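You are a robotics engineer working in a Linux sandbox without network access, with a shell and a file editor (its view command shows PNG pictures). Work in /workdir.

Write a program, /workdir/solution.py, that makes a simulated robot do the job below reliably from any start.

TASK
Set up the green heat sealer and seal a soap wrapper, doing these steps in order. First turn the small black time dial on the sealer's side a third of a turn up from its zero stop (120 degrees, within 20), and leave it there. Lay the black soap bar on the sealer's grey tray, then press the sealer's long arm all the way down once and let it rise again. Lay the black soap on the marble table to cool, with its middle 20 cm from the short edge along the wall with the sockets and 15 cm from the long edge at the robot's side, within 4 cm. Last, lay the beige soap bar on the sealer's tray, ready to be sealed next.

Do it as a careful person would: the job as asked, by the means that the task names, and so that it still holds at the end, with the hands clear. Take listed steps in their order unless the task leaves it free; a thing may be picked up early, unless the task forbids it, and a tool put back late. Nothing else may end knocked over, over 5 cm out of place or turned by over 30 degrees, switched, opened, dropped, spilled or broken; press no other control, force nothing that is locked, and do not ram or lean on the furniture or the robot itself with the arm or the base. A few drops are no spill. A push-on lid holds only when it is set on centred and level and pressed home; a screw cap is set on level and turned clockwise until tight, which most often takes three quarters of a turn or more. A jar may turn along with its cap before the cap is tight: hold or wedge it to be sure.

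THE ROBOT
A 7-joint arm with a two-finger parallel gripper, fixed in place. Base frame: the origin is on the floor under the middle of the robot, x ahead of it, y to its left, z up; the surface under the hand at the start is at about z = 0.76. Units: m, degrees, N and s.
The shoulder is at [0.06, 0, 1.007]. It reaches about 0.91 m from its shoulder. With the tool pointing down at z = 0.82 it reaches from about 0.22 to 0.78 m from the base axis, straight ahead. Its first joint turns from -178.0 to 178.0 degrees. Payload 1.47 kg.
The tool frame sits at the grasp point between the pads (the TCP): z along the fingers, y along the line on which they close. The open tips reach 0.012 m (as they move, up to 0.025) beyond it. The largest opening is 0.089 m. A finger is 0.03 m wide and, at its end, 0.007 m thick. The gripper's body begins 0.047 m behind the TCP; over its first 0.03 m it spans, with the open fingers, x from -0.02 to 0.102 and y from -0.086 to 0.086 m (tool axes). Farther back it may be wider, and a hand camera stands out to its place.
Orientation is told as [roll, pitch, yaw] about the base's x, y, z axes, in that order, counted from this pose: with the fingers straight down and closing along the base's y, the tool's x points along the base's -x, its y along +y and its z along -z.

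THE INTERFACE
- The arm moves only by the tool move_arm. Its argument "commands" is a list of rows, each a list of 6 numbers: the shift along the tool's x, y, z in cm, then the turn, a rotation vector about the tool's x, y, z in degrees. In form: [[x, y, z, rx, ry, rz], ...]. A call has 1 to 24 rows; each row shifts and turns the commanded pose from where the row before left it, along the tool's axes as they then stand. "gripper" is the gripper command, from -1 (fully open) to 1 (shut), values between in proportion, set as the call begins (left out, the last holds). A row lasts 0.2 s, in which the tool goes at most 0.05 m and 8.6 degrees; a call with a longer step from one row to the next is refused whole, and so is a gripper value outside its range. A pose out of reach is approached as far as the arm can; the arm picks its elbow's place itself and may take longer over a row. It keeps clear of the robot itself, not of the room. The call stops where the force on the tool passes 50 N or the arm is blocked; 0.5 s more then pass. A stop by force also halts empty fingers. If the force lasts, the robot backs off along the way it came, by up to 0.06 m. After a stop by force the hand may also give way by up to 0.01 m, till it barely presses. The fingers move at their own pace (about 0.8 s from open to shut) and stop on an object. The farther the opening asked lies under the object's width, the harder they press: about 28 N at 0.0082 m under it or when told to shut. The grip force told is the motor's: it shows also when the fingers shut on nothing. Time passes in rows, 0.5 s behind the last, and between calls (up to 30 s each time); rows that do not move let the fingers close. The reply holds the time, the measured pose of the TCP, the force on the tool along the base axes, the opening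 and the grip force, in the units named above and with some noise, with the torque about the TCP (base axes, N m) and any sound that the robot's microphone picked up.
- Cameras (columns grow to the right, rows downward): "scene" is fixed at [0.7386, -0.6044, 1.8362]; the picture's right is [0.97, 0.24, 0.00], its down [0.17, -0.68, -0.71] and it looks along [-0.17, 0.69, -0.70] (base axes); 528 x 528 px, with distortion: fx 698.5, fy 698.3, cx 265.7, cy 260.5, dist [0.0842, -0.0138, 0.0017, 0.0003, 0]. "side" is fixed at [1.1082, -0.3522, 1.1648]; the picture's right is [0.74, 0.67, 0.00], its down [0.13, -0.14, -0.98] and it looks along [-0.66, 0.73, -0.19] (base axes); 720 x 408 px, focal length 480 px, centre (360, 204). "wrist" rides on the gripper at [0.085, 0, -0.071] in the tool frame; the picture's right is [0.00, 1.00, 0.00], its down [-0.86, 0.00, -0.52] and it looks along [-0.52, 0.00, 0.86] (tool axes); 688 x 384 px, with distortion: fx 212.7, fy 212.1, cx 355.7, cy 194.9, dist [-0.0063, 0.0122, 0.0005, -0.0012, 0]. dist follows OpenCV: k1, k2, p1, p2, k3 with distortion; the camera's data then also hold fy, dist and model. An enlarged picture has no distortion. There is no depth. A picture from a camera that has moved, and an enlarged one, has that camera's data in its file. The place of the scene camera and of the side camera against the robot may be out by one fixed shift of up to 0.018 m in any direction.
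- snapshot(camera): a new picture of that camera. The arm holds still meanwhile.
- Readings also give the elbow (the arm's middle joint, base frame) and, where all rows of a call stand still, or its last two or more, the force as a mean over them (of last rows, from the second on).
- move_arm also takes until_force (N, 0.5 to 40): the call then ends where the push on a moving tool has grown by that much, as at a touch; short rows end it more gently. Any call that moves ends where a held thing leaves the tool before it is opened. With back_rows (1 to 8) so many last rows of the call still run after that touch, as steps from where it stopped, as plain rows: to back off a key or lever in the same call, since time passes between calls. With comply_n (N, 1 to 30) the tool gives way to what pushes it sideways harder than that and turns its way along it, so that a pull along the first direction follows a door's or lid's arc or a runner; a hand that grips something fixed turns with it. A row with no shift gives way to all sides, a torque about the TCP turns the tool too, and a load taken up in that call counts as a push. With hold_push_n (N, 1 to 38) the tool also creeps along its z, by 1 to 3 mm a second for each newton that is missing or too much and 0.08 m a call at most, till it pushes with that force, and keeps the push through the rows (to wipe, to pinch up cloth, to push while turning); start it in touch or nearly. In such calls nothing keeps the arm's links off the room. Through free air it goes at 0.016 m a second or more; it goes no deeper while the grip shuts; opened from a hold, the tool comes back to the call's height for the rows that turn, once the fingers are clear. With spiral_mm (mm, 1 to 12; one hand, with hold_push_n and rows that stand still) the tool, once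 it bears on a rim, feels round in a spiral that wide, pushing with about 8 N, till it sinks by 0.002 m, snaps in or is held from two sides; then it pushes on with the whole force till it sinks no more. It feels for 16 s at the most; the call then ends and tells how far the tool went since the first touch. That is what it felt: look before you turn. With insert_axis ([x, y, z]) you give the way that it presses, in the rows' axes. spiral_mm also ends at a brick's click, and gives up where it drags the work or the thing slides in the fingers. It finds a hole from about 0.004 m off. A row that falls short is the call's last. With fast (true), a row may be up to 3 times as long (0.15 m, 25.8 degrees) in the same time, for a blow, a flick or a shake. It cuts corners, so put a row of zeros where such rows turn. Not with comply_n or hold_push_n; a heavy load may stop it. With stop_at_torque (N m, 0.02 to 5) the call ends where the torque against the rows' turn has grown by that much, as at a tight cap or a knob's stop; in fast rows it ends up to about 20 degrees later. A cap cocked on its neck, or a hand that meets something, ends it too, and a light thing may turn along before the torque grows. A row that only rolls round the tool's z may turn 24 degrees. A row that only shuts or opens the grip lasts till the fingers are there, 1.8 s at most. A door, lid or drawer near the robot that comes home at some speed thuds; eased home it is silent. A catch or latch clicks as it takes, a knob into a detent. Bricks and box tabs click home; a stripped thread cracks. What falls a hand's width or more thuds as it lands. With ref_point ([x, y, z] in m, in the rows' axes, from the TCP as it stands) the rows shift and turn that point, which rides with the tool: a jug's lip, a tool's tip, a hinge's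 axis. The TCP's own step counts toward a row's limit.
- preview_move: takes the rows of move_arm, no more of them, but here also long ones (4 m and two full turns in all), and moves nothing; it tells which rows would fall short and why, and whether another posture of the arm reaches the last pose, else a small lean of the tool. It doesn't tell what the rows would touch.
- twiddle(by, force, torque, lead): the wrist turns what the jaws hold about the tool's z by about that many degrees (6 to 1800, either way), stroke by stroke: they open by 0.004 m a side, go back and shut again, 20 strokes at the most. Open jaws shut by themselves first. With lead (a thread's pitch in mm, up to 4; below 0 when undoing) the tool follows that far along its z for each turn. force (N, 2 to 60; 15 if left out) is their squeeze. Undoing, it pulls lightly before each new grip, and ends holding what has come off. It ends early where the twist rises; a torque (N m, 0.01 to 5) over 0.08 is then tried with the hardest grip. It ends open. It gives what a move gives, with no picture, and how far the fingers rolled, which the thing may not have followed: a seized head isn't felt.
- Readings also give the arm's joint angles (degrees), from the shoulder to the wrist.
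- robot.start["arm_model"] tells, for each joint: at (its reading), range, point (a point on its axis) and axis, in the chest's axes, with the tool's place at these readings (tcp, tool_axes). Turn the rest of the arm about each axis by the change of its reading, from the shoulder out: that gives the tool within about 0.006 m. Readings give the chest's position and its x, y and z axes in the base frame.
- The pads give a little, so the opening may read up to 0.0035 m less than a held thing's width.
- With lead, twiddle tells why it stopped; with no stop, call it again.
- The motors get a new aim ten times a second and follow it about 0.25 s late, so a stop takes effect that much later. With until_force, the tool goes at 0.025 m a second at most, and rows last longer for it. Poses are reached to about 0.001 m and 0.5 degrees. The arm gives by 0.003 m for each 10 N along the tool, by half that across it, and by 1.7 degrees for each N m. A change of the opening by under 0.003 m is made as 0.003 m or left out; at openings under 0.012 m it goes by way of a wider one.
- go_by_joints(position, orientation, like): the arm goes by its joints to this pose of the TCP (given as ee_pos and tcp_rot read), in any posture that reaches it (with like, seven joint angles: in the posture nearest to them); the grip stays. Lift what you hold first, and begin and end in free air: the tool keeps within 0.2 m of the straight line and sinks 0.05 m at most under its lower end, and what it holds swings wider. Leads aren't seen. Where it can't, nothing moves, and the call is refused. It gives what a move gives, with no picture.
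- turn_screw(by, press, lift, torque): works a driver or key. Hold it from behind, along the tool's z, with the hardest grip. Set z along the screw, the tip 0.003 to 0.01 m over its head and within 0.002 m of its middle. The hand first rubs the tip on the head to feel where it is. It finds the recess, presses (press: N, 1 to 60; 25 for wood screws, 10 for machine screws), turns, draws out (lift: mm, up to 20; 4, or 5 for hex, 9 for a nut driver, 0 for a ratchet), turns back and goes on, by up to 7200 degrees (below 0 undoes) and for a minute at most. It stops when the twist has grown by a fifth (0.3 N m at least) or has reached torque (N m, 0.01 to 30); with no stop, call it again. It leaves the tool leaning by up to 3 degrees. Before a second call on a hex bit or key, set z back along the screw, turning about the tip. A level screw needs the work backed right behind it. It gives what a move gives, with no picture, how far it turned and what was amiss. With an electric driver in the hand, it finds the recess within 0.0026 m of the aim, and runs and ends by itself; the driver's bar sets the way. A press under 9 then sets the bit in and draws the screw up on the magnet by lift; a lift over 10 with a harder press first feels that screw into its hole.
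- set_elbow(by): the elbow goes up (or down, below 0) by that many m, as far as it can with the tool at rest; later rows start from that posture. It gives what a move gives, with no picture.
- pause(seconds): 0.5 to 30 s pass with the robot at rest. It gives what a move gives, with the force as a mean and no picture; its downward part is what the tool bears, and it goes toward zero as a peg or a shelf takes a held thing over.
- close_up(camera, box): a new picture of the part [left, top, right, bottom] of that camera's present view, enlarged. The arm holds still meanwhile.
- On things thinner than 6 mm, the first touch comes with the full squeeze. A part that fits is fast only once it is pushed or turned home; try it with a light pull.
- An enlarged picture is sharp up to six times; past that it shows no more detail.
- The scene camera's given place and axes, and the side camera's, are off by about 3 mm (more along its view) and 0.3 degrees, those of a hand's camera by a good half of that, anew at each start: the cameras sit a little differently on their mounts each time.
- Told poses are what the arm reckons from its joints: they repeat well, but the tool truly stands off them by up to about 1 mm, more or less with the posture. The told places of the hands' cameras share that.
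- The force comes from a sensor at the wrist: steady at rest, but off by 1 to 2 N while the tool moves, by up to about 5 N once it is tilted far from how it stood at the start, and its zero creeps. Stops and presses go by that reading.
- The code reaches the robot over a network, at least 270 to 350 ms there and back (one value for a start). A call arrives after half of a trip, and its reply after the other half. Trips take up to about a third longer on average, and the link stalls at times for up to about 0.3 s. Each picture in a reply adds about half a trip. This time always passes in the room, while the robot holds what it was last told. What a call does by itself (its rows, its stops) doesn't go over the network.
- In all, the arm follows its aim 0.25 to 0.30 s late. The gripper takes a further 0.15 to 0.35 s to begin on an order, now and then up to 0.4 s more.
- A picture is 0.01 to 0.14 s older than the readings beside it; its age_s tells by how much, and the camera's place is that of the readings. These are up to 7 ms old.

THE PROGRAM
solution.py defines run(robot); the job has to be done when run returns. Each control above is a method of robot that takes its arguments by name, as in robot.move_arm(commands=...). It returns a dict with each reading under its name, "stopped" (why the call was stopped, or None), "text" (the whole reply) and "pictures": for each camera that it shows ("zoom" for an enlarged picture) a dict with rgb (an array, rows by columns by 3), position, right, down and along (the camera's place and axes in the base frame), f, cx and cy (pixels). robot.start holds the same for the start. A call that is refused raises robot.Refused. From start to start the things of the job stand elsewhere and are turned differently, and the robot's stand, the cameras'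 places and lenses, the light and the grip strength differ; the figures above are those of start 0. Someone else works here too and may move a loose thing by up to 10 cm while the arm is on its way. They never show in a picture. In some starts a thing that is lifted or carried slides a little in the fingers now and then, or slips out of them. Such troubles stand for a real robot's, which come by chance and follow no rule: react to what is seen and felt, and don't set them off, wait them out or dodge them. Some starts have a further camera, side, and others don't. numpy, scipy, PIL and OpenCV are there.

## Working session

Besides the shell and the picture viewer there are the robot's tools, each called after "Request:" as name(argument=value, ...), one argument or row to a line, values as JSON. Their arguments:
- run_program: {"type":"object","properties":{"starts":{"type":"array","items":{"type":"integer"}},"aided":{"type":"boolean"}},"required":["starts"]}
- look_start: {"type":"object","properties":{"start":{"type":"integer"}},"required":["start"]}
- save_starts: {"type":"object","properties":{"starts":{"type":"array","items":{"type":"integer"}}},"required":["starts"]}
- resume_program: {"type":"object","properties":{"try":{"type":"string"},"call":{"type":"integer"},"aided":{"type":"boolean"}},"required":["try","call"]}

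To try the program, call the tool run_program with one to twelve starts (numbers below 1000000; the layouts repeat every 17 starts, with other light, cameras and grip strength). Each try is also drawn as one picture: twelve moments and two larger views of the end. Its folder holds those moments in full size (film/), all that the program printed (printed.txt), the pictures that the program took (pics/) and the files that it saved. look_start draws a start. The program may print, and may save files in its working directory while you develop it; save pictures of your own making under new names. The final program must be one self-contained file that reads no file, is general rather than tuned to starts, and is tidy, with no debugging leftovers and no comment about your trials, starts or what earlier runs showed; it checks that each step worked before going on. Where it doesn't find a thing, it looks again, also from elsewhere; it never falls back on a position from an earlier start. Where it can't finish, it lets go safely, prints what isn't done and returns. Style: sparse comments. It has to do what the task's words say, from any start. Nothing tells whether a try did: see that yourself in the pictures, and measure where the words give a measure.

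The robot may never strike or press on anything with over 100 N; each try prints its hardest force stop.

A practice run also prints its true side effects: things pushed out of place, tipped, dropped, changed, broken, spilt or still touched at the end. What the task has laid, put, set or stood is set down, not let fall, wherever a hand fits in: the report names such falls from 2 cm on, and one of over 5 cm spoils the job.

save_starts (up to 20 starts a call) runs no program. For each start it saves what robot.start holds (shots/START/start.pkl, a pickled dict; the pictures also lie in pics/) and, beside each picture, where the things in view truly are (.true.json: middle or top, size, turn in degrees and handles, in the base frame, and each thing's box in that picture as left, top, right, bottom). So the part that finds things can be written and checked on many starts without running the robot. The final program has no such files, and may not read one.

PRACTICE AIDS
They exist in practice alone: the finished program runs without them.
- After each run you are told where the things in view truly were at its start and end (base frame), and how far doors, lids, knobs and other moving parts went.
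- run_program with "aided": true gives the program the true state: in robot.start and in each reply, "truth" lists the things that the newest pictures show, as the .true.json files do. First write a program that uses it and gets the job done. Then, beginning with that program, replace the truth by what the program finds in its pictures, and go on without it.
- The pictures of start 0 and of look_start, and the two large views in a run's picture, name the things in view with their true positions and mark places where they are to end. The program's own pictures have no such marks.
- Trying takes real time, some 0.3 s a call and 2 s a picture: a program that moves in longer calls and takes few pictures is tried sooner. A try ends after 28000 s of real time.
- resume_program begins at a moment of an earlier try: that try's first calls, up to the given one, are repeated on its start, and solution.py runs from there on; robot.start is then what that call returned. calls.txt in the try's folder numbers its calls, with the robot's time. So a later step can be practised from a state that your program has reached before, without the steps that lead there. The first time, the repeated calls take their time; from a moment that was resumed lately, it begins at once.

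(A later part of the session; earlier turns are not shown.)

View /workdir/dev/m1.png

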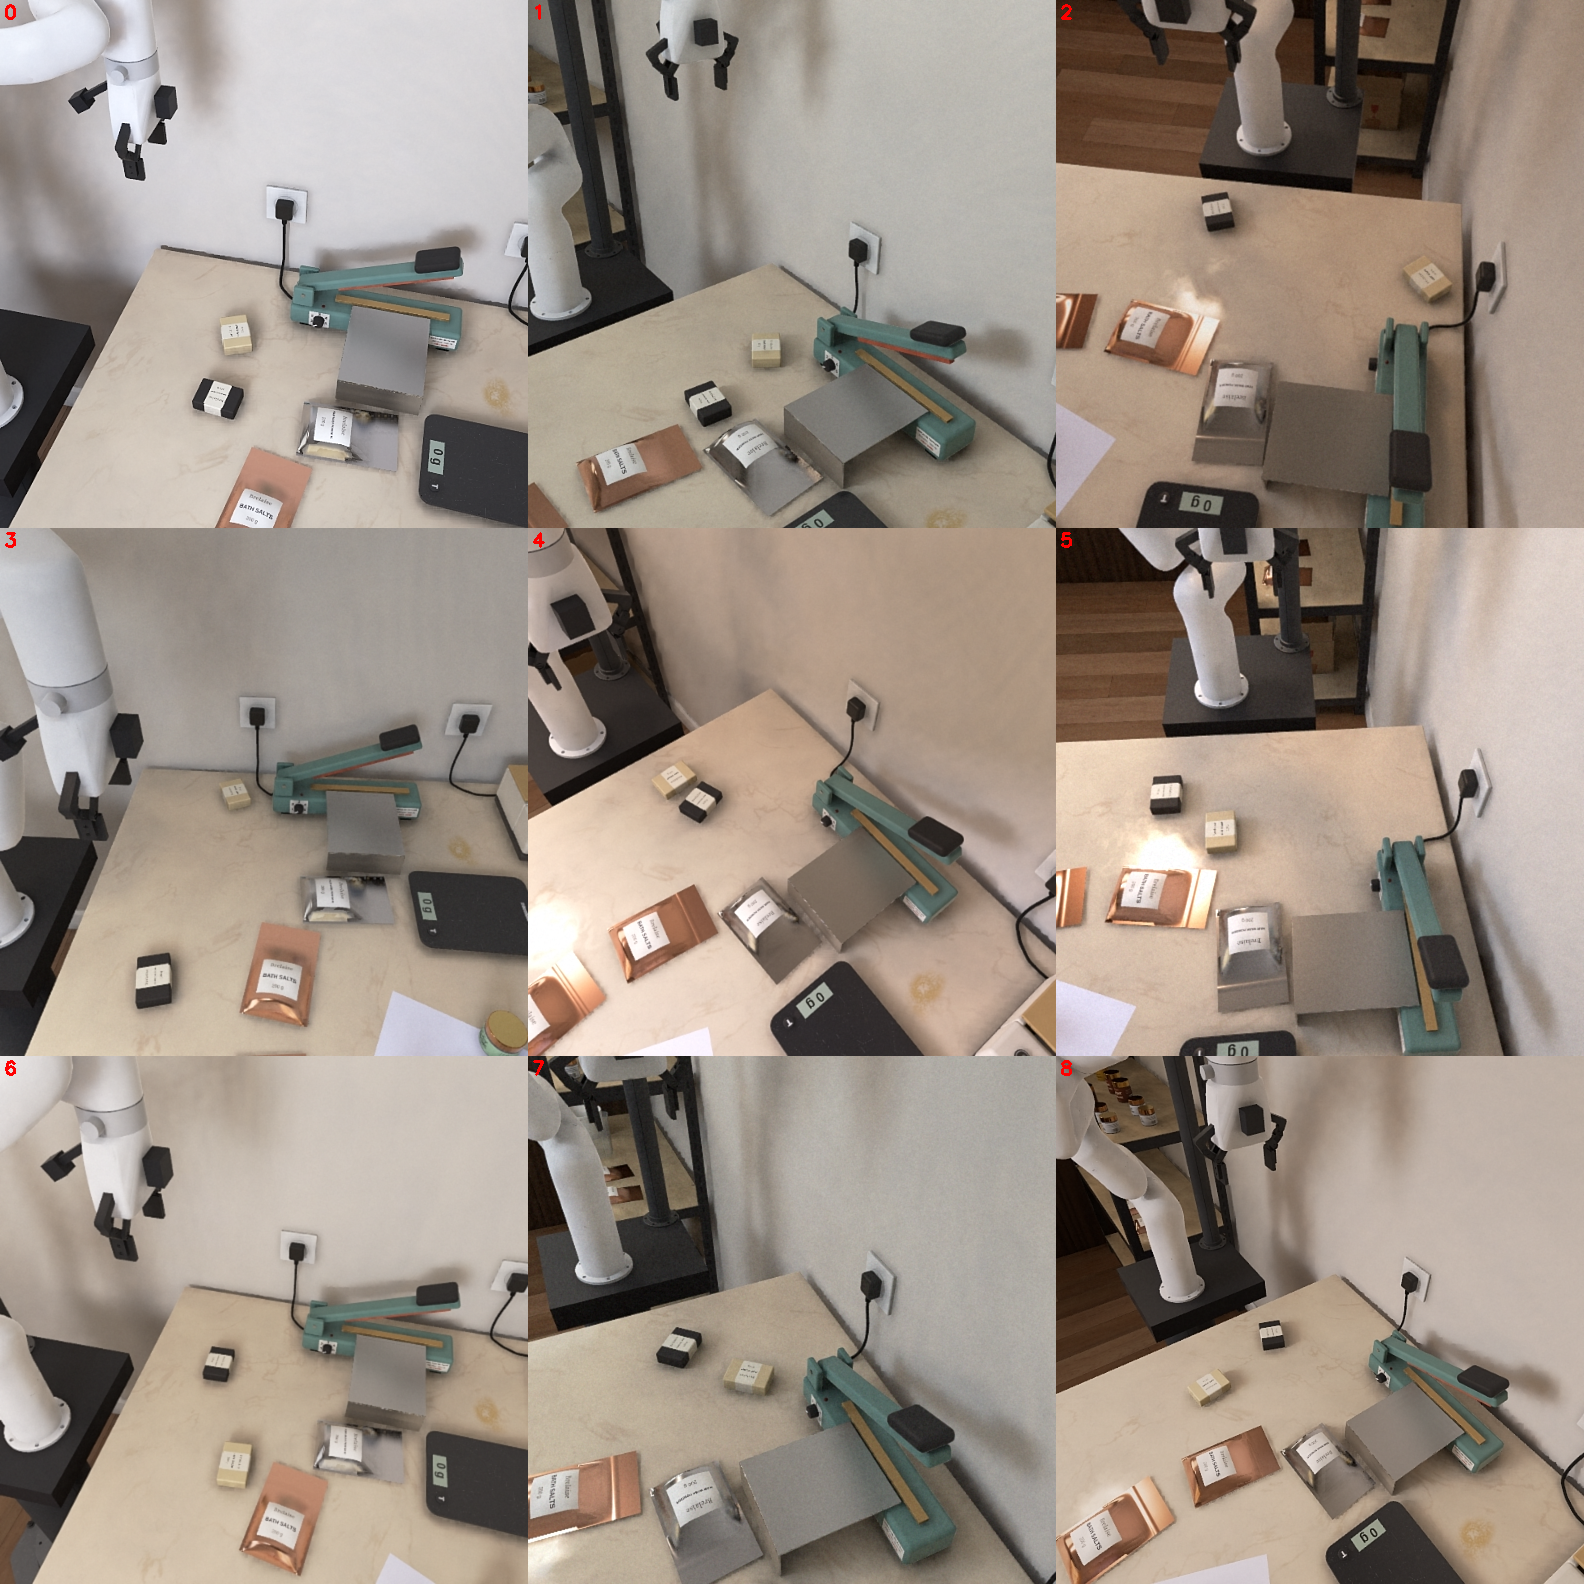

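View /workdir/dev/m2.png

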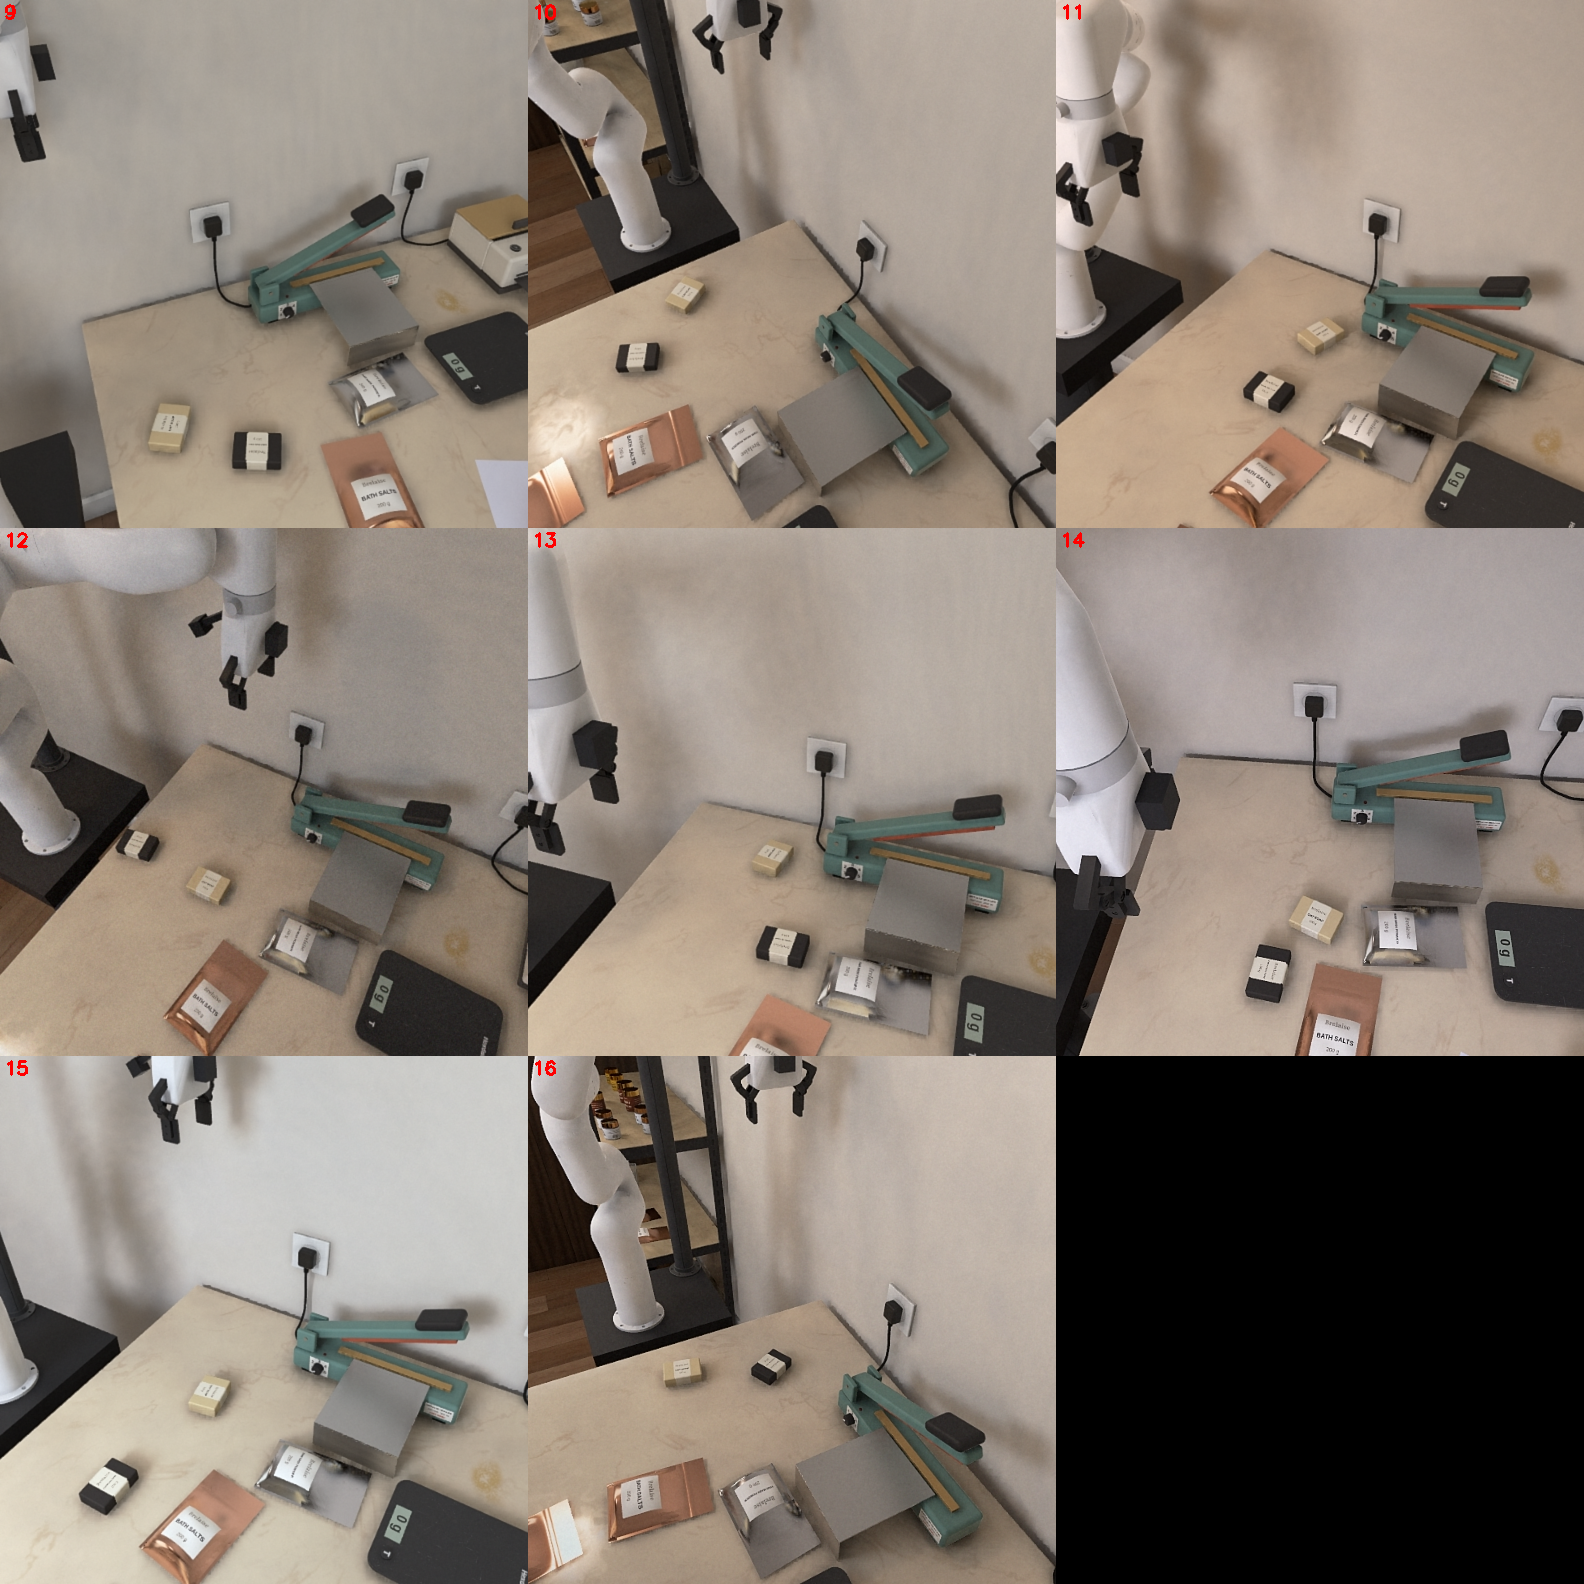

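View /workdir/dev/m3.png

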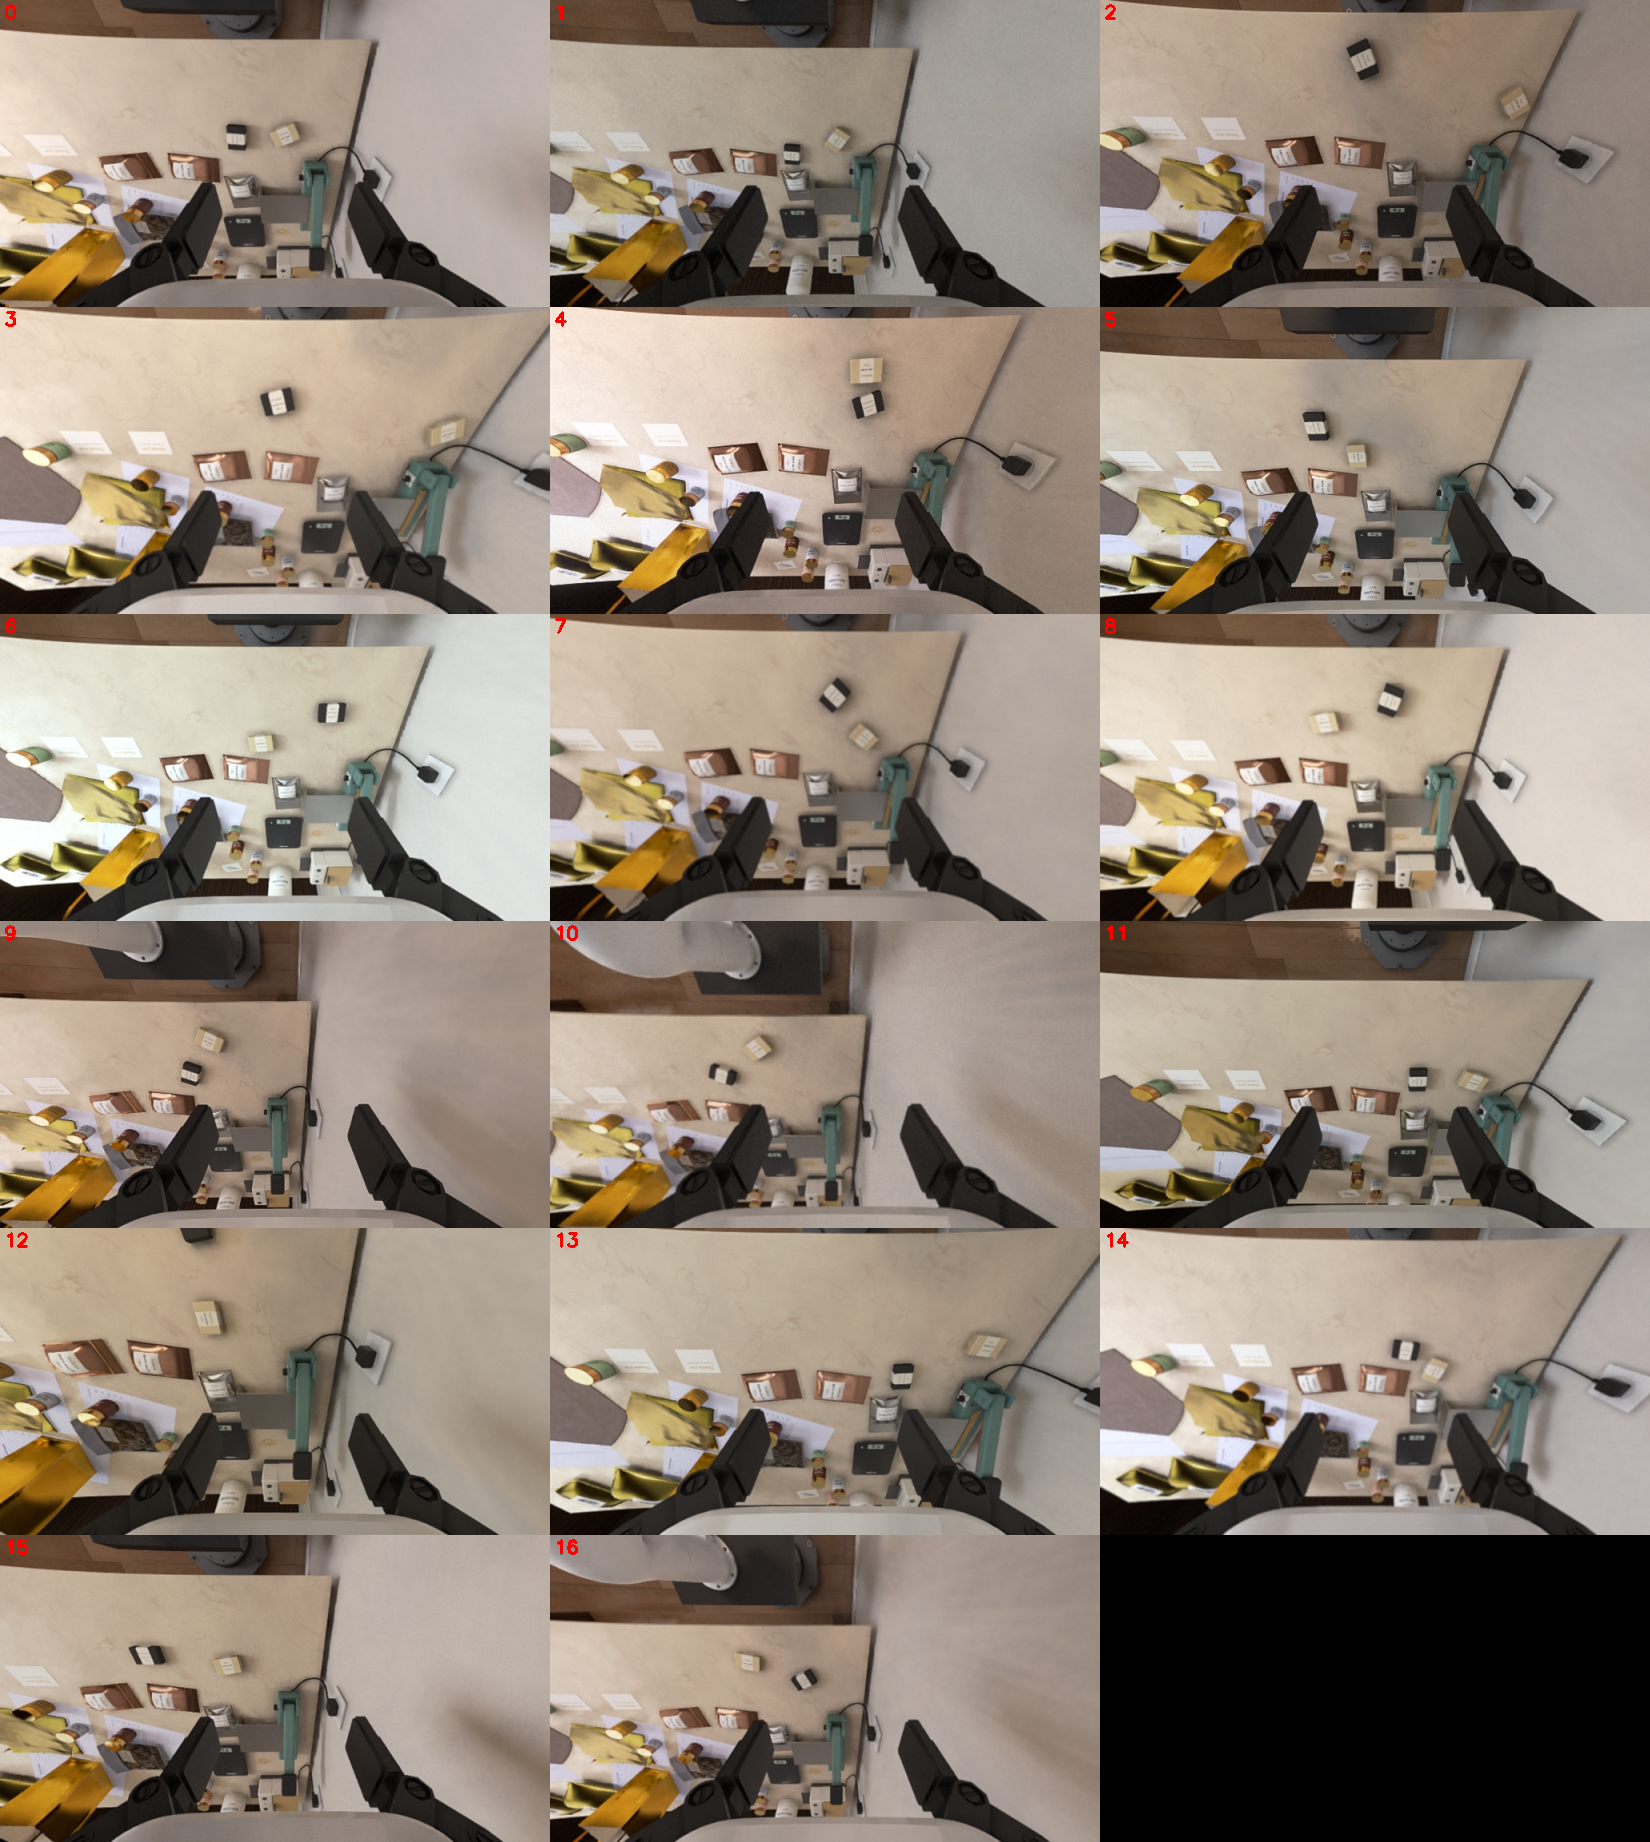

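```bash
cd /workdir; python3 - <<'E'
import json,pickle
for i in range(17):
    d=pickle.load(open(f'shots/{i}/start.pkl','rb'))
    T={}
    for c in ['scene','wrist','side']:
        try:
            for t in json.load(open(f'shots/{i}/pics/000_{c}.true.json'))['things']:
                T[(t['name'],tuple(t.get('centre',t.get('top'))))]=t
        except FileNotFoundError: pass
    print('==',i,d['ee_pos'],d['tcp_rot'],d['chest position'],list(d['pictures']), d['joint angles'])
    for k,t in sorted(T.items()):
        print('   ',k[0],k[1],{a:b for a,b in t.items() if a in('yaw','axis','pivot','now','size','handles')})
E
```

```text
== 0 [0.3333, 0.2346, 1.185] [0.0, 0.0, 0.0] [-0.0001, 0.0001, 1.007] ['scene', 'wrist', 'side'] [42.9, -18.2, -1.7, 99.2, -0.5, 99.0, -138.8]
    heat sealer plug (0.515, 0.458, 0.93) {'size': [0.036, 0.04, 0.043], 'yaw': 0.0}
    marble table (0.8, -0.515, 0.76) {'size': [1.89, 1.12], 'yaw': -90.0}
    sealer arm (0.743, 0.34, 0.912) {'handles': [[0.815, 0.34, 0.971]], 'axis': [0.0, -1.0, 0.0], 'pivot': [0.585, 0.34, 0.845], 'now': 22.0}
    sealer time dial (0.62, 0.292, 0.79) {'handles': [[0.62, 0.29, 0.79]], 'axis': [0.0, 1.0, 0.0], 'pivot': [0.62, 0.3, 0.79], 'now': 0.0}
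    sealer tray (0.755, 0.271, 0.818) {'size': [0.124, 0.18], 'yaw': 0.0}
    soap bar (0.466, 0.238, 0.772) {'size': [0.08, 0.055, 0.024], 'yaw': 113.0}
    soap bar (0.475, 0.087, 0.772) {'size': [0.08, 0.055, 0.024], 'yaw': 175.0}
== 1 [0.3168, 0.2299, 1.2458] [0.0, 0.0, 0.0] [0.0001, 0.0003, 1.0071] ['scene', 'wrist', 'side'] [42.0, -15.5, -0.1, 85.6, 0.0, 109.8, -138.2]
    heat sealer plug (0.515, 0.458, 0.93) {'size': [0.036, 0.04, 0.043], 'yaw': 0.0}
    marble table (0.8, -0.515, 0.76) {'size': [1.89, 1.12], 'yaw': -90.0}
    sealer arm (0.743, 0.34, 0.912) {'handles': [[0.814, 0.34, 0.971]], 'axis': [0.0, -1.0, 0.0], 'pivot': [0.585, 0.34, 0.845], 'now': 22.0}
    sealer time dial (0.62, 0.293, 0.79) {'handles': [[0.62, 0.29, 0.79]], 'axis': [0.0, 1.0, 0.0], 'pivot': [0.62, 0.3, 0.79], 'now': 0.0}
    sealer tray (0.755, 0.271, 0.818) {'size': [0.124, 0.18], 'yaw': 0.0}
    soap bar (0.495, 0.24, 0.772) {'size': [0.08, 0.055, 0.024], 'yaw': -35.0}
    soap bar (0.554, 0.074, 0.772) {'size': [0.08, 0.055, 0.024], 'yaw': -6.0}
== 2 [0.3897, 0.0065, 1.198] [0.0, 0.0, 0.0] [-0.0003, 0.0, 1.0071] ['scene', 'wrist', 'side'] [77.6, -40.4, -41.5, 98.6, -27.5, 111.4, -147.2]
    marble table (0.8, -0.515, 0.76) {'size': [1.89, 1.12], 'yaw': -90.0}
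    sealer arm (0.743, 0.34, 0.912) {'handles': [[0.815, 0.34, 0.971]], 'axis': [0.0, -1.0, 0.0], 'pivot': [0.585, 0.34, 0.845], 'now': 22.0}
    sealer time dial (0.62, 0.292, 0.79) {'handles': [[0.62, 0.29, 0.79]], 'axis': [0.0, 1.0, 0.0], 'pivot': [0.62, 0.3, 0.79], 'now': 0.0}
    sealer tray (0.755, 0.271, 0.818) {'size': [0.124, 0.18], 'yaw': 0.0}
    soap bar (0.317, -0.046, 0.772) {'size': [0.08, 0.055, 0.024], 'yaw': -158.0}
    soap bar (0.426, 0.38, 0.772) {'size': [0.08, 0.055, 0.024], 'yaw': -138.0}
== 3 [0.3795, -0.0978, 1.158] [0.0, 0.0, 0.0] [0.0, 0.0001, 1.0071] ['scene', 'wrist', 'side'] [-84.9, -39.8, 40.4, 107.7, 25.3, 103.3, 134.5]
    sealer arm (0.743, 0.34, 0.912) {'handles': [[0.814, 0.34, 0.971]], 'axis': [0.0, -1.0, 0.0], 'pivot': [0.585, 0.34, 0.845], 'now': 22.0}
    sealer time dial (0.62, 0.293, 0.79) {'handles': [[0.62, 0.29, 0.79]], 'axis': [0.0, 1.0, 0.0], 'pivot': [0.62, 0.3, 0.79], 'now': 0.0}
    sealer tray (0.755, 0.271, 0.818) {'size': [0.124, 0.18], 'yaw': 0.0}
    soap bar (0.387, -0.116, 0.772) {'size': [0.08, 0.055, 0.024], 'yaw': 103.0}
    soap bar (0.468, 0.353, 0.772) {'size': [0.08, 0.055, 0.024], 'yaw': 113.0}
    zip pouch (0.6, -0.08, 0.776) {'size': [0.11, 0.17, 0.033], 'yaw': -8.0}
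== 4 [0.3907, 0.0244, 1.1954] [0.0, 0.0, -0.1] [-0.0, -0.0001, 1.007] ['scene', 'wrist', 'side'] [68.9, -34.5, -38.5, 99.8, -21.7, 107.3, -151.0]
    marble table (0.8, -0.515, 0.76) {'size': [1.89, 1.12], 'yaw': -90.0}
    sealer arm (0.743, 0.34, 0.912) {'handles': [[0.815, 0.34, 0.971]], 'axis': [0.0, -1.0, 0.0], 'pivot': [0.585, 0.34, 0.845], 'now': 22.0}
    sealer time dial (0.62, 0.292, 0.79) {'handles': [[0.62, 0.29, 0.79]], 'axis': [0.0, 1.0, 0.0], 'pivot': [0.62, 0.3, 0.79], 'now': 0.0}
    sealer tray (0.755, 0.271, 0.818) {'size': [0.124, 0.18], 'yaw': 0.0}
    soap bar (0.327, 0.107, 0.772) {'size': [0.08, 0.055, 0.024], 'yaw': -87.0}
    soap bar (0.411, 0.121, 0.772) {'size': [0.08, 0.055, 0.024], 'yaw': 109.0}
== 5 [0.3039, 0.1016, 1.1758] [-0.1, 0.0, 0.0] [0.0001, 0.0001, 1.007] ['scene', 'wrist', 'side'] [64.1, -41.2, -21.8, 113.2, -14.7, 105.4, -136.7]
    marble table (0.8, -0.515, 0.76) {'size': [1.89, 1.12], 'yaw': -90.0}
    sealer arm (0.743, 0.34, 0.912) {'handles': [[0.815, 0.34, 0.971]], 'axis': [0.0, -1.0, 0.0], 'pivot': [0.585, 0.34, 0.845], 'now': 22.0}
    sealer time dial (0.62, 0.292, 0.79) {'handles': [[0.62, 0.29, 0.79]], 'axis': [0.0, 1.0, 0.0], 'pivot': [0.62, 0.3, 0.79], 'now': 0.0}
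    sealer tray (0.755, 0.271, 0.818) {'size': [0.124, 0.18], 'yaw': 0.0}
    soap bar (0.385, -0.092, 0.772) {'size': [0.08, 0.055, 0.024], 'yaw': 1.0}
    soap bar (0.48, 0.018, 0.772) {'size': [0.08, 0.055, 0.024], 'yaw': -177.0}
== 6 [0.3533, 0.0641, 1.2434] [0.0, 0.0, 0.0] [0.0001, -0.0002, 1.007] ['scene', 'wrist', 'side'] [88.4, -38.7, -37.1, 90.7, -25.7, 119.3, -135.4]
    marble table (0.8, -0.515, 0.76) {'size': [1.89, 1.12], 'yaw': -90.0}
    sealer arm (0.743, 0.34, 0.912) {'handles': [[0.815, 0.34, 0.971]], 'axis': [0.0, -1.0, 0.0], 'pivot': [0.585, 0.34, 0.845], 'now': 22.0}
    sealer time dial (0.62, 0.292, 0.79) {'handles': [[0.62, 0.29, 0.79]], 'axis': [0.0, 1.0, 0.0], 'pivot': [0.62, 0.3, 0.79], 'now': 0.0}
    sealer tray (0.755, 0.271, 0.818) {'size': [0.124, 0.18], 'yaw': 0.0}
    soap bar (0.388, 0.21, 0.772) {'size': [0.08, 0.055, 0.024], 'yaw': -88.0}
    soap bar (0.488, -0.014, 0.772) {'size': [0.08, 0.055, 0.024], 'yaw': -85.0}
== 7 [0.4332, 0.0821, 1.2248] [0.0, 0.0, 0.0] [-0.0001, -0.0, 1.0068] ['scene', 'wrist', 'side'] [90.1, -24.5, -53.3, 84.0, -20.7, 109.9, -147.9]
    marble table (0.85, -0.565, 0.76) {'size': [1.89, 1.12], 'yaw': -90.0}
    sealer arm (0.793, 0.29, 0.912) {'handles': [[0.865, 0.29, 0.971]], 'axis': [0.0, -1.0, 0.0], 'pivot': [0.635, 0.29, 0.845], 'now': 22.0}
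    sealer time dial (0.67, 0.242, 0.79) {'handles': [[0.67, 0.24, 0.79]], 'axis': [0.0, 1.0, 0.0], 'pivot': [0.67, 0.25, 0.79], 'now': 0.0}
    sealer tray (0.805, 0.221, 0.818) {'size': [0.124, 0.18], 'yaw': 0.0}
    soap bar (0.416, 0.084, 0.772) {'size': [0.08, 0.055, 0.024], 'yaw': 137.0}
    soap bar (0.54, 0.178, 0.772) {'size': [0.08, 0.055, 0.024], 'yaw': -129.0}
== 8 [0.3968, 0.0951, 1.2253] [0.0, 0.0, -0.1] [-0.0001, -0.0, 1.0069] ['scene', 'wrist', 'side'] [88.8, -30.3, -44.7, 89.2, -22.4, 111.7, -140.3]
    marble table (0.85, -0.565, 0.76) {'size': [1.89, 1.12], 'yaw': -90.0}
    sealer arm (0.793, 0.29, 0.912) {'handles': [[0.865, 0.29, 0.971]], 'axis': [0.0, -1.0, 0.0], 'pivot': [0.635, 0.29, 0.845], 'now': 22.0}
    sealer time dial (0.67, 0.242, 0.79) {'handles': [[0.67, 0.24, 0.79]], 'axis': [0.0, 1.0, 0.0], 'pivot': [0.67, 0.25, 0.79], 'now': 0.0}
    sealer tray (0.805, 0.221, 0.818) {'size': [0.124, 0.18], 'yaw': 0.0}
    soap bar (0.396, 0.109, 0.772) {'size': [0.08, 0.055, 0.024], 'yaw': 159.0}
    soap bar (0.459, -0.089, 0.772) {'size': [0.08, 0.055, 0.024], 'yaw': -83.0}
== 9 [0.2334, 0.3677, 1.2269] [0.0, 0.0, 0.0] [-0.0, 0.0, 1.0069] ['scene', 'wrist', 'side'] [64.5, -5.7, 0.2, 79.5, 0.0, 106.2, -115.3]
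    heat sealer plug (0.515, 0.458, 0.93) {'size': [0.036, 0.04, 0.043], 'yaw': 0.0}
    marble table (0.8, -0.515, 0.76) {'size': [1.89, 1.12], 'yaw': -90.0}
    sealer arm (0.743, 0.34, 0.912) {'handles': [[0.815, 0.34, 0.971]], 'axis': [0.0, -1.0, 0.0], 'pivot': [0.585, 0.34, 0.845], 'now': 22.0}
    sealer time dial (0.62, 0.292, 0.79) {'handles': [[0.62, 0.29, 0.79]], 'axis': [0.0, 1.0, 0.0], 'pivot': [0.62, 0.3, 0.79], 'now': 0.0}
    sealer tray (0.755, 0.271, 0.818) {'size': [0.124, 0.18], 'yaw': 0.0}
    soap bar (0.33, 0.132, 0.772) {'size': [0.08, 0.055, 0.024], 'yaw': 62.0}
    soap bar (0.453, 0.036, 0.772) {'size': [0.08, 0.055, 0.024], 'yaw': 156.0}
== 10 [0.195, 0.2542, 1.2184] [0.0, 0.0, 0.0] [0.0001, -0.0, 1.007] ['scene', 'wrist', 'side'] [61.2, -28.3, 0.5, 101.1, 0.3, 107.2, -118.3]
    heat sealer plug (0.515, 0.358, 0.93) {'size': [0.036, 0.04, 0.043], 'yaw': 0.0}
    marble table (0.8, -0.615, 0.76) {'size': [1.89, 1.12], 'yaw': -90.0}
    sealer arm (0.743, 0.24, 0.912) {'handles': [[0.815, 0.24, 0.971]], 'axis': [0.0, -1.0, 0.0], 'pivot': [0.585, 0.24, 0.845], 'now': 22.0}
    sealer time dial (0.62, 0.192, 0.79) {'handles': [[0.62, 0.19, 0.79]], 'axis': [0.0, 1.0, 0.0], 'pivot': [0.62, 0.2, 0.79], 'now': 0.0}
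    sealer tray (0.755, 0.171, 0.818) {'size': [0.124, 0.18], 'yaw': 0.0}
    soap bar (0.316, 0.008, 0.772) {'size': [0.08, 0.055, 0.024], 'yaw': 122.0}
    soap bar (0.414, -0.138, 0.772) {'size': [0.08, 0.055, 0.024], 'yaw': -117.0}
== 11 [0.3448, -0.0919, 1.1665] [0.0, 0.1, 0.2] [0.0, -0.0001, 1.0071] ['scene', 'wrist', 'side'] [-90.6, -48.1, 36.9, 109.6, 28.2, 109.7, 126.0]
    sealer arm (0.793, 0.29, 0.912) {'handles': [[0.865, 0.29, 0.971]], 'axis': [0.0, -1.0, 0.0], 'pivot': [0.635, 0.29, 0.845], 'now': 22.0}
    sealer time dial (0.67, 0.242, 0.79) {'handles': [[0.67, 0.24, 0.79]], 'axis': [0.0, 1.0, 0.0], 'pivot': [0.67, 0.25, 0.79], 'now': 0.0}
    sealer tray (0.805, 0.221, 0.818) {'size': [0.124, 0.18], 'yaw': 0.0}
    soap bar (0.549, 0.014, 0.772) {'size': [0.08, 0.055, 0.024], 'yaw': 1.0}
    soap bar (0.552, 0.193, 0.772) {'size': [0.08, 0.055, 0.024], 'yaw': 72.0}
== 12 [0.4759, 0.2419, 1.1714] [0.0, 0.0, 0.0] [-0.0, -0.0001, 1.0071] ['scene', 'wrist', 'side'] [21.6, 4.7, 9.3, 77.5, -0.7, 97.8, -149.3]
    heat sealer cord (0.523, 0.372, 0.804) {}
    heat sealer plug (0.515, 0.408, 0.93) {'size': [0.036, 0.04, 0.043], 'yaw': 0.0}
    marble table (0.8, -0.565, 0.76) {'size': [1.89, 1.12], 'yaw': -90.0}
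    sealer arm (0.743, 0.29, 0.912) {'handles': [[0.815, 0.29, 0.971]], 'axis': [0.0, -1.0, 0.0], 'pivot': [0.585, 0.29, 0.845], 'now': 22.0}
    sealer time dial (0.62, 0.242, 0.79) {'handles': [[0.62, 0.24, 0.79]], 'axis': [0.0, 1.0, 0.0], 'pivot': [0.62, 0.25, 0.79], 'now': 0.0}
    sealer tray (0.755, 0.221, 0.818) {'size': [0.124, 0.18], 'yaw': 0.0}
    soap bar (0.276, 0.052, 0.772) {'size': [0.08, 0.055, 0.024], 'yaw': -170.0}
    soap bar (0.472, 0.043, 0.772) {'size': [0.08, 0.055, 0.024], 'yaw': 2.0}
== 13 [0.388, -0.0537, 1.1507] [0.0, 0.0, 0.0] [0.0, 0.0001, 1.007] ['scene', 'wrist', 'side'] [-81.8, -43.5, 41.8, 109.1, 28.3, 104.3, 138.7]
    sealer arm (0.743, 0.39, 0.912) {'handles': [[0.814, 0.39, 0.971]], 'axis': [0.0, -1.0, 0.0], 'pivot': [0.585, 0.39, 0.845], 'now': 22.0}
    sealer time dial (0.62, 0.343, 0.79) {'handles': [[0.62, 0.34, 0.79]], 'axis': [0.0, 1.0, 0.0], 'pivot': [0.62, 0.35, 0.79], 'now': 0.0}
    sealer tray (0.755, 0.321, 0.818) {'size': [0.124, 0.18], 'yaw': 0.0}
    soap bar (0.455, 0.355, 0.772) {'size': [0.08, 0.055, 0.024], 'yaw': -98.0}
    soap bar (0.552, 0.15, 0.772) {'size': [0.08, 0.055, 0.024], 'yaw': -177.0}
    zip pouch (0.6, -0.03, 0.776) {'size': [0.11, 0.17, 0.033], 'yaw': -8.0}
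== 14 [0.3906, -0.027, 1.1986] [0.0, 0.0, 0.0] [-0.0002, -0.0, 1.0071] ['scene', 'wrist', 'side'] [-86.3, -43.0, 42.6, 97.8, 30.2, 113.4, 140.6]
    sealer arm (0.743, 0.39, 0.912) {'handles': [[0.815, 0.39, 0.971]], 'axis': [0.0, -1.0, 0.0], 'pivot': [0.585, 0.39, 0.845], 'now': 22.0}
    sealer time dial (0.62, 0.342, 0.79) {'handles': [[0.62, 0.34, 0.79]], 'axis': [0.0, 1.0, 0.0], 'pivot': [0.62, 0.35, 0.79], 'now': 0.0}
    sealer tray (0.755, 0.321, 0.818) {'size': [0.124, 0.18], 'yaw': 0.0}
    soap bar (0.483, 0.036, 0.772) {'size': [0.08, 0.055, 0.024], 'yaw': -97.0}
    soap bar (0.551, 0.135, 0.772) {'size': [0.08, 0.055, 0.024], 'yaw': -21.0}
== 15 [0.3326, 0.3218, 1.214] [0.0, 0.0, 0.0] [-0.0001, 0.0001, 1.007] ['scene', 'wrist', 'side'] [47.6, -3.9, 2.0, 79.9, 0.1, 104.0, -130.4]
    heat sealer plug (0.515, 0.458, 0.93) {'size': [0.036, 0.04, 0.043], 'yaw': 0.0}
    marble table (0.8, -0.515, 0.76) {'size': [1.89, 1.12], 'yaw': -90.0}
    sealer arm (0.743, 0.34, 0.912) {'handles': [[0.815, 0.34, 0.971]], 'axis': [0.0, -1.0, 0.0], 'pivot': [0.585, 0.34, 0.845], 'now': 22.0}
    sealer time dial (0.62, 0.292, 0.79) {'handles': [[0.62, 0.29, 0.79]], 'axis': [0.0, 1.0, 0.0], 'pivot': [0.62, 0.3, 0.79], 'now': 0.0}
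    sealer tray (0.755, 0.271, 0.818) {'size': [0.124, 0.18], 'yaw': 0.0}
    soap bar (0.429, -0.101, 0.772) {'size': [0.08, 0.055, 0.024], 'yaw': 90.0}
    soap bar (0.463, 0.144, 0.772) {'size': [0.08, 0.055, 0.024], 'yaw': -81.0}
== 16 [0.2053, 0.3334, 1.2512] [0.0, 0.0, 0.0] [-0.0, 0.0002, 1.007] ['scene', 'wrist', 'side'] [65.4, -11.2, 0.8, 80.5, 0.2, 110.7, -113.7]
    marble table (0.8, -0.515, 0.76) {'size': [1.89, 1.12], 'yaw': -90.0}
    sealer arm (0.743, 0.34, 0.912) {'handles': [[0.814, 0.34, 0.971]], 'axis': [0.0, -1.0, 0.0], 'pivot': [0.585, 0.34, 0.845], 'now': 22.0}
    sealer time dial (0.62, 0.293, 0.79) {'handles': [[0.62, 0.29, 0.79]], 'axis': [0.0, 1.0, 0.0], 'pivot': [0.62, 0.3, 0.79], 'now': 0.0}
    sealer tray (0.755, 0.271, 0.818) {'size': [0.124, 0.18], 'yaw': 0.0}
    soap bar (0.334, 0.039, 0.772) {'size': [0.08, 0.055, 0.024], 'yaw': 77.0}
    soap bar (0.405, 0.222, 0.772) {'size': [0.08, 0.055, 0.024], 'yaw': -63.0}
```

```bash
cd /workdir; cat > dev/base.py <<'E'
import numpy as np, cv2, pickle
from scipy.spatial.transform import Rotation as Rot
from scipy.optimize import least_squares

R0 = np.diag([-1.0, 1.0, -1.0])
def rot(axis, deg):
    a = np.asarray(axis, float)
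    return Rot.from_rotvec(a / np.linalg.norm(a) * np.radians(deg)).as_matrix()
def from_rpy(rpy): return Rot.from_euler('xyz', rpy, degrees=True).as_matrix() @ R0
def to_rpy(R): return Rot.from_matrix(R @ R0).as_euler('xyz', degrees=True)
def hand(heading, tilt=0.0):
    return rot([0,0,1], heading) @ rot([0,1,0], -tilt) @ np.diag([1.0,-1.0,-1.0])

class Kin:
    def __init__(s, start):
        m = start['arm_model']
        s.at = np.array(m['at']); s.lim = np.array(m['range'])
        c = np.array(start['chest position'])
        s.pt = np.array(m['point']) + c; s.ax = np.array(m['axis']); s.ax /= np.linalg.norm(s.ax,axis=1)[:,None]
        s.tcp = np.array(m['tcp']) + c; s.R = np.array(m['tool_axes']).T
    def fk(s, q):
        R = np.eye(3); t = np.zeros(3); pts=[]
        Rs = Rot.from_rotvec(s.ax*np.radians(np.asarray(q)-s.at)[:,None]).as_matrix()
        for Ri, p in zip(Rs, s.pt):
            pts.append(R@p+t)
            t = t + R @ (p - Ri @ p); R = R @ Ri
        return R @ s.tcp + t, R @ s.R, np.array(pts)
    def ik(s, p, R, q0=None):
        az = np.degrees(np.arctan2(p[1], p[0]-s.pt[0][0]))
        h = np.degrees(np.arctan2(R[0,1], -R[1,1]))
        if q0 is None: q0 = np.array([az, 0, 0, 90, 0, 80, np.clip((az-h+180)%360-180,-170,170)])
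        def f(q):
            pp, RR, _ = s.fk(q)
            return np.r_[(pp-p)*1000, Rot.from_matrix(RR@R.T).as_rotvec()*300, 0.01*q[2]]
        r = least_squares(f, q0, bounds=(s.lim[:,0], s.lim[:,1]))
        return r.x, np.linalg.norm(r.fun[:6])

class Arm:
    def __init__(s, robot):
        s.r = robot; s.kin = Kin(robot.start); s.take(robot.start)
    def take(s, o):
        s.o = o; s.p = np.array(o['ee_pos'], float); s.R = from_rpy(o['tcp_rot']); return o
    def rows(s, poses, step=0.04, turn=8.0):
        out = []; p, R = s.p, s.R
        for p1, R1 in poses:
            p1 = np.asarray(p1, float)
            rv = Rot.from_matrix(R.T @ R1).as_rotvec()
            n = max(1, int(np.ceil(max(np.linalg.norm(p1-p)/step, np.degrees(np.linalg.norm(rv))/turn))))
            d = (p1-p)/n; dR = Rot.from_rotvec(rv/n).as_matrix()
            for _ in range(n):
                out.append([*map(float, R.T@d*100), *map(float, np.degrees(rv/n))]); R = R@dR
            p, R = p1, R1
        return out
    def path(s, poses, step=0.04, turn=8.0, **kw):
        rows = s.rows(poses, step, turn)
        for i in range(0, len(rows), 24):
            o = s.take(s.r.move_arm(commands=rows[i:i+24], **kw))
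            if o['stopped']: break
        return o
    def move(s, p, R=None, **kw): return s.path([(p, s.R if R is None else R)], **kw)
    def joints(s, p, R):
        q, e = s.kin.ik(np.array(p), R)
        return s.take(s.r.go_by_joints(position=[float(v) for v in p], orientation=[float(v) for v in to_rpy(R)], like=[float(v) for v in q]))

def project(c, P):
    P = np.asarray(P, float); d = P - np.array(c['position'])
    z = d @ np.array(c['along']); x = d @ np.array(c['right'])/z; y = d @ np.array(c['down'])/z
    if c.get('dist') is not None:
        k1,k2,p1,p2,k3 = c['dist']; r2 = x*x+y*y; g = 1+r2*(k1+r2*(k2+r2*k3))
        x, y = x*g+2*p1*x*y+p2*(r2+2*x*x), y*g+p1*(r2+2*y*y)+2*p2*x*y
    return np.stack([c['f']*x+c['cx'], c.get('fy',c['f'])*y+c['cy']], -1)
def ray(c, uv):
    uv = np.asarray(uv, float)
    xd = (uv[...,0]-c['cx'])/c['f']; yd = (uv[...,1]-c['cy'])/c.get('fy',c['f']); x,y = xd,yd
    if c.get('dist') is not None:
        k1,k2,p1,p2,k3 = c['dist']
        for _ in range(20):
            r2 = x*x+y*y; g = 1+r2*(k1+r2*(k2+r2*k3))
            x, y = (xd-2*p1*x*y-p2*(r2+2*x*x))/g, (yd-p1*(r2+2*y*y)-2*p2*x*y)/g
    return x[...,None]*np.array(c['right'])+y[...,None]*np.array(c['down'])+np.array(c['along'])
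def hit(c, uv, axis, val):
    d = ray(c, uv); o = np.array(c['position'])
    return o + d*((val-o[axis])/d[...,axis])[...,None]
E
cat > dev/e1.py <<'E'
def run(robot):
    a = Arm(robot)
    print(robot.start['truth'])
    P = robot.start['pictures']
    def zoom(cam, c, pt, half):
        u, v = project(c, pt)
        h, w = c['rgb'].shape[:2]
        box = [int(max(0,u-half)), int(max(0,v-half)), int(min(w,u+half)), int(min(h,v+half))]
        o = robot.close_up(camera=cam, box=box)
        z = o['pictures']['zoom']
        print(cam, box, {k:(x.shape if k=='rgb' else x) for k,x in z.items()}, list(o['pictures']))
    dial = np.array([0.62,0.29,0.79])
    zoom('scene', P['scene'], a.p+[0,0,0.07], 110)
    zoom('side', P['side'], a.p+[0,0,0.05], 70)
    zoom('scene', P['scene'], dial, 45)
    zoom('side', P['side'], dial, 45)
    zoom('scene', P['scene'], [0.74,0.3,0.84], 110)
    o = a.move([0.42,0.1,1.15]); print(o['text'], list(o.get('pictures',{})))
    o = a.joints([0.45,0.1,1.15], hand(0)); print(o['text'])
    o = robot.snapshot(camera='wrist'); print(o['text'])
    o = a.move([0.58,0.18,1.1], hand(20,30)); print(o['text'])
    o = robot.snapshot(camera='wrist')
    o = a.move([0.62,0.22,1.05], hand(-45,0)); print(o['text'])
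    o = a.move([0.62,0.22,0.98], hand(-90,0)); print(o['text'])
    c = robot.snapshot(camera='wrist')['pictures']['wrist']
    zoom('wrist', c, dial, 40)
    zoom('scene', P['scene'], a.p+[0,0,0.07], 110)
    zoom('side', P['side'], a.p+[0,0,0.05], 90)
    o = a.move([0.62,0.22,0.86], hand(-90,-30)); print(o['text'])
    c = robot.snapshot(camera='wrist')['pictures']['wrist']
    zoom('wrist', c, dial, 50)
    o = robot.move_arm(commands=[[0]*6]*4, gripper=0.3); print(o['text'])
    zoom('scene', P['scene'], a.p+[0,0,0.04], 110)
    zoom('side', P['side'], a.p+[0,0,0.04], 90)
    o = a.move([0.62,0.2,1.0]); print(o['text'])
E
cat dev/base.py dev/e1.py > solution.py
python3 - <<'E'
import sys; sys.path.insert(0,'dev')
from base import *
d=pickle.load(open('shots/0/start.pkl','rb')); k=Kin(d)
for p,R in [([0.45,0.1,1.15], hand(0)),([0.58,0.18,1.1], hand(20,30)),([0.62,0.22,0.98], hand(-90,0)),([0.62,0.22,0.86], hand(-90,-30))]:
    print(np.round(k.ik(np.array(p),R)[0]),k.ik(np.array(p),R)[1], to_rpy(R).round(1), R[:,2].round(2), R[:,0].round(2))
E
```

```text
[ 14. -12.  -0. 100.  -0.  93.  14.] 5.063313628997102e-13 [  0.   0. 180.] [ 0.  0. -1.] [1. 0. 0.]
[ 19.  -8.   0. 115.   1.  43.  -2.] 1.2438251911403202e-11 [   0.   30. -160.] [ 0.47  0.17 -0.87] [0.81 0.3  0.5 ]
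[ 21.  26.   0.  80.  -0.  74. 111.] 3.0263889158000134e-11 [ 0.  0. 90.] [ 0.  0. -1.] [ 0. -1.  0.]
[ 13.  28.  -0. 101.  39.  50.  77.] 4.47001709142378e-13 [  0. -30.  90.] [-0.    0.5  -0.87] [ 0.   -0.87 -0.5 ]
```

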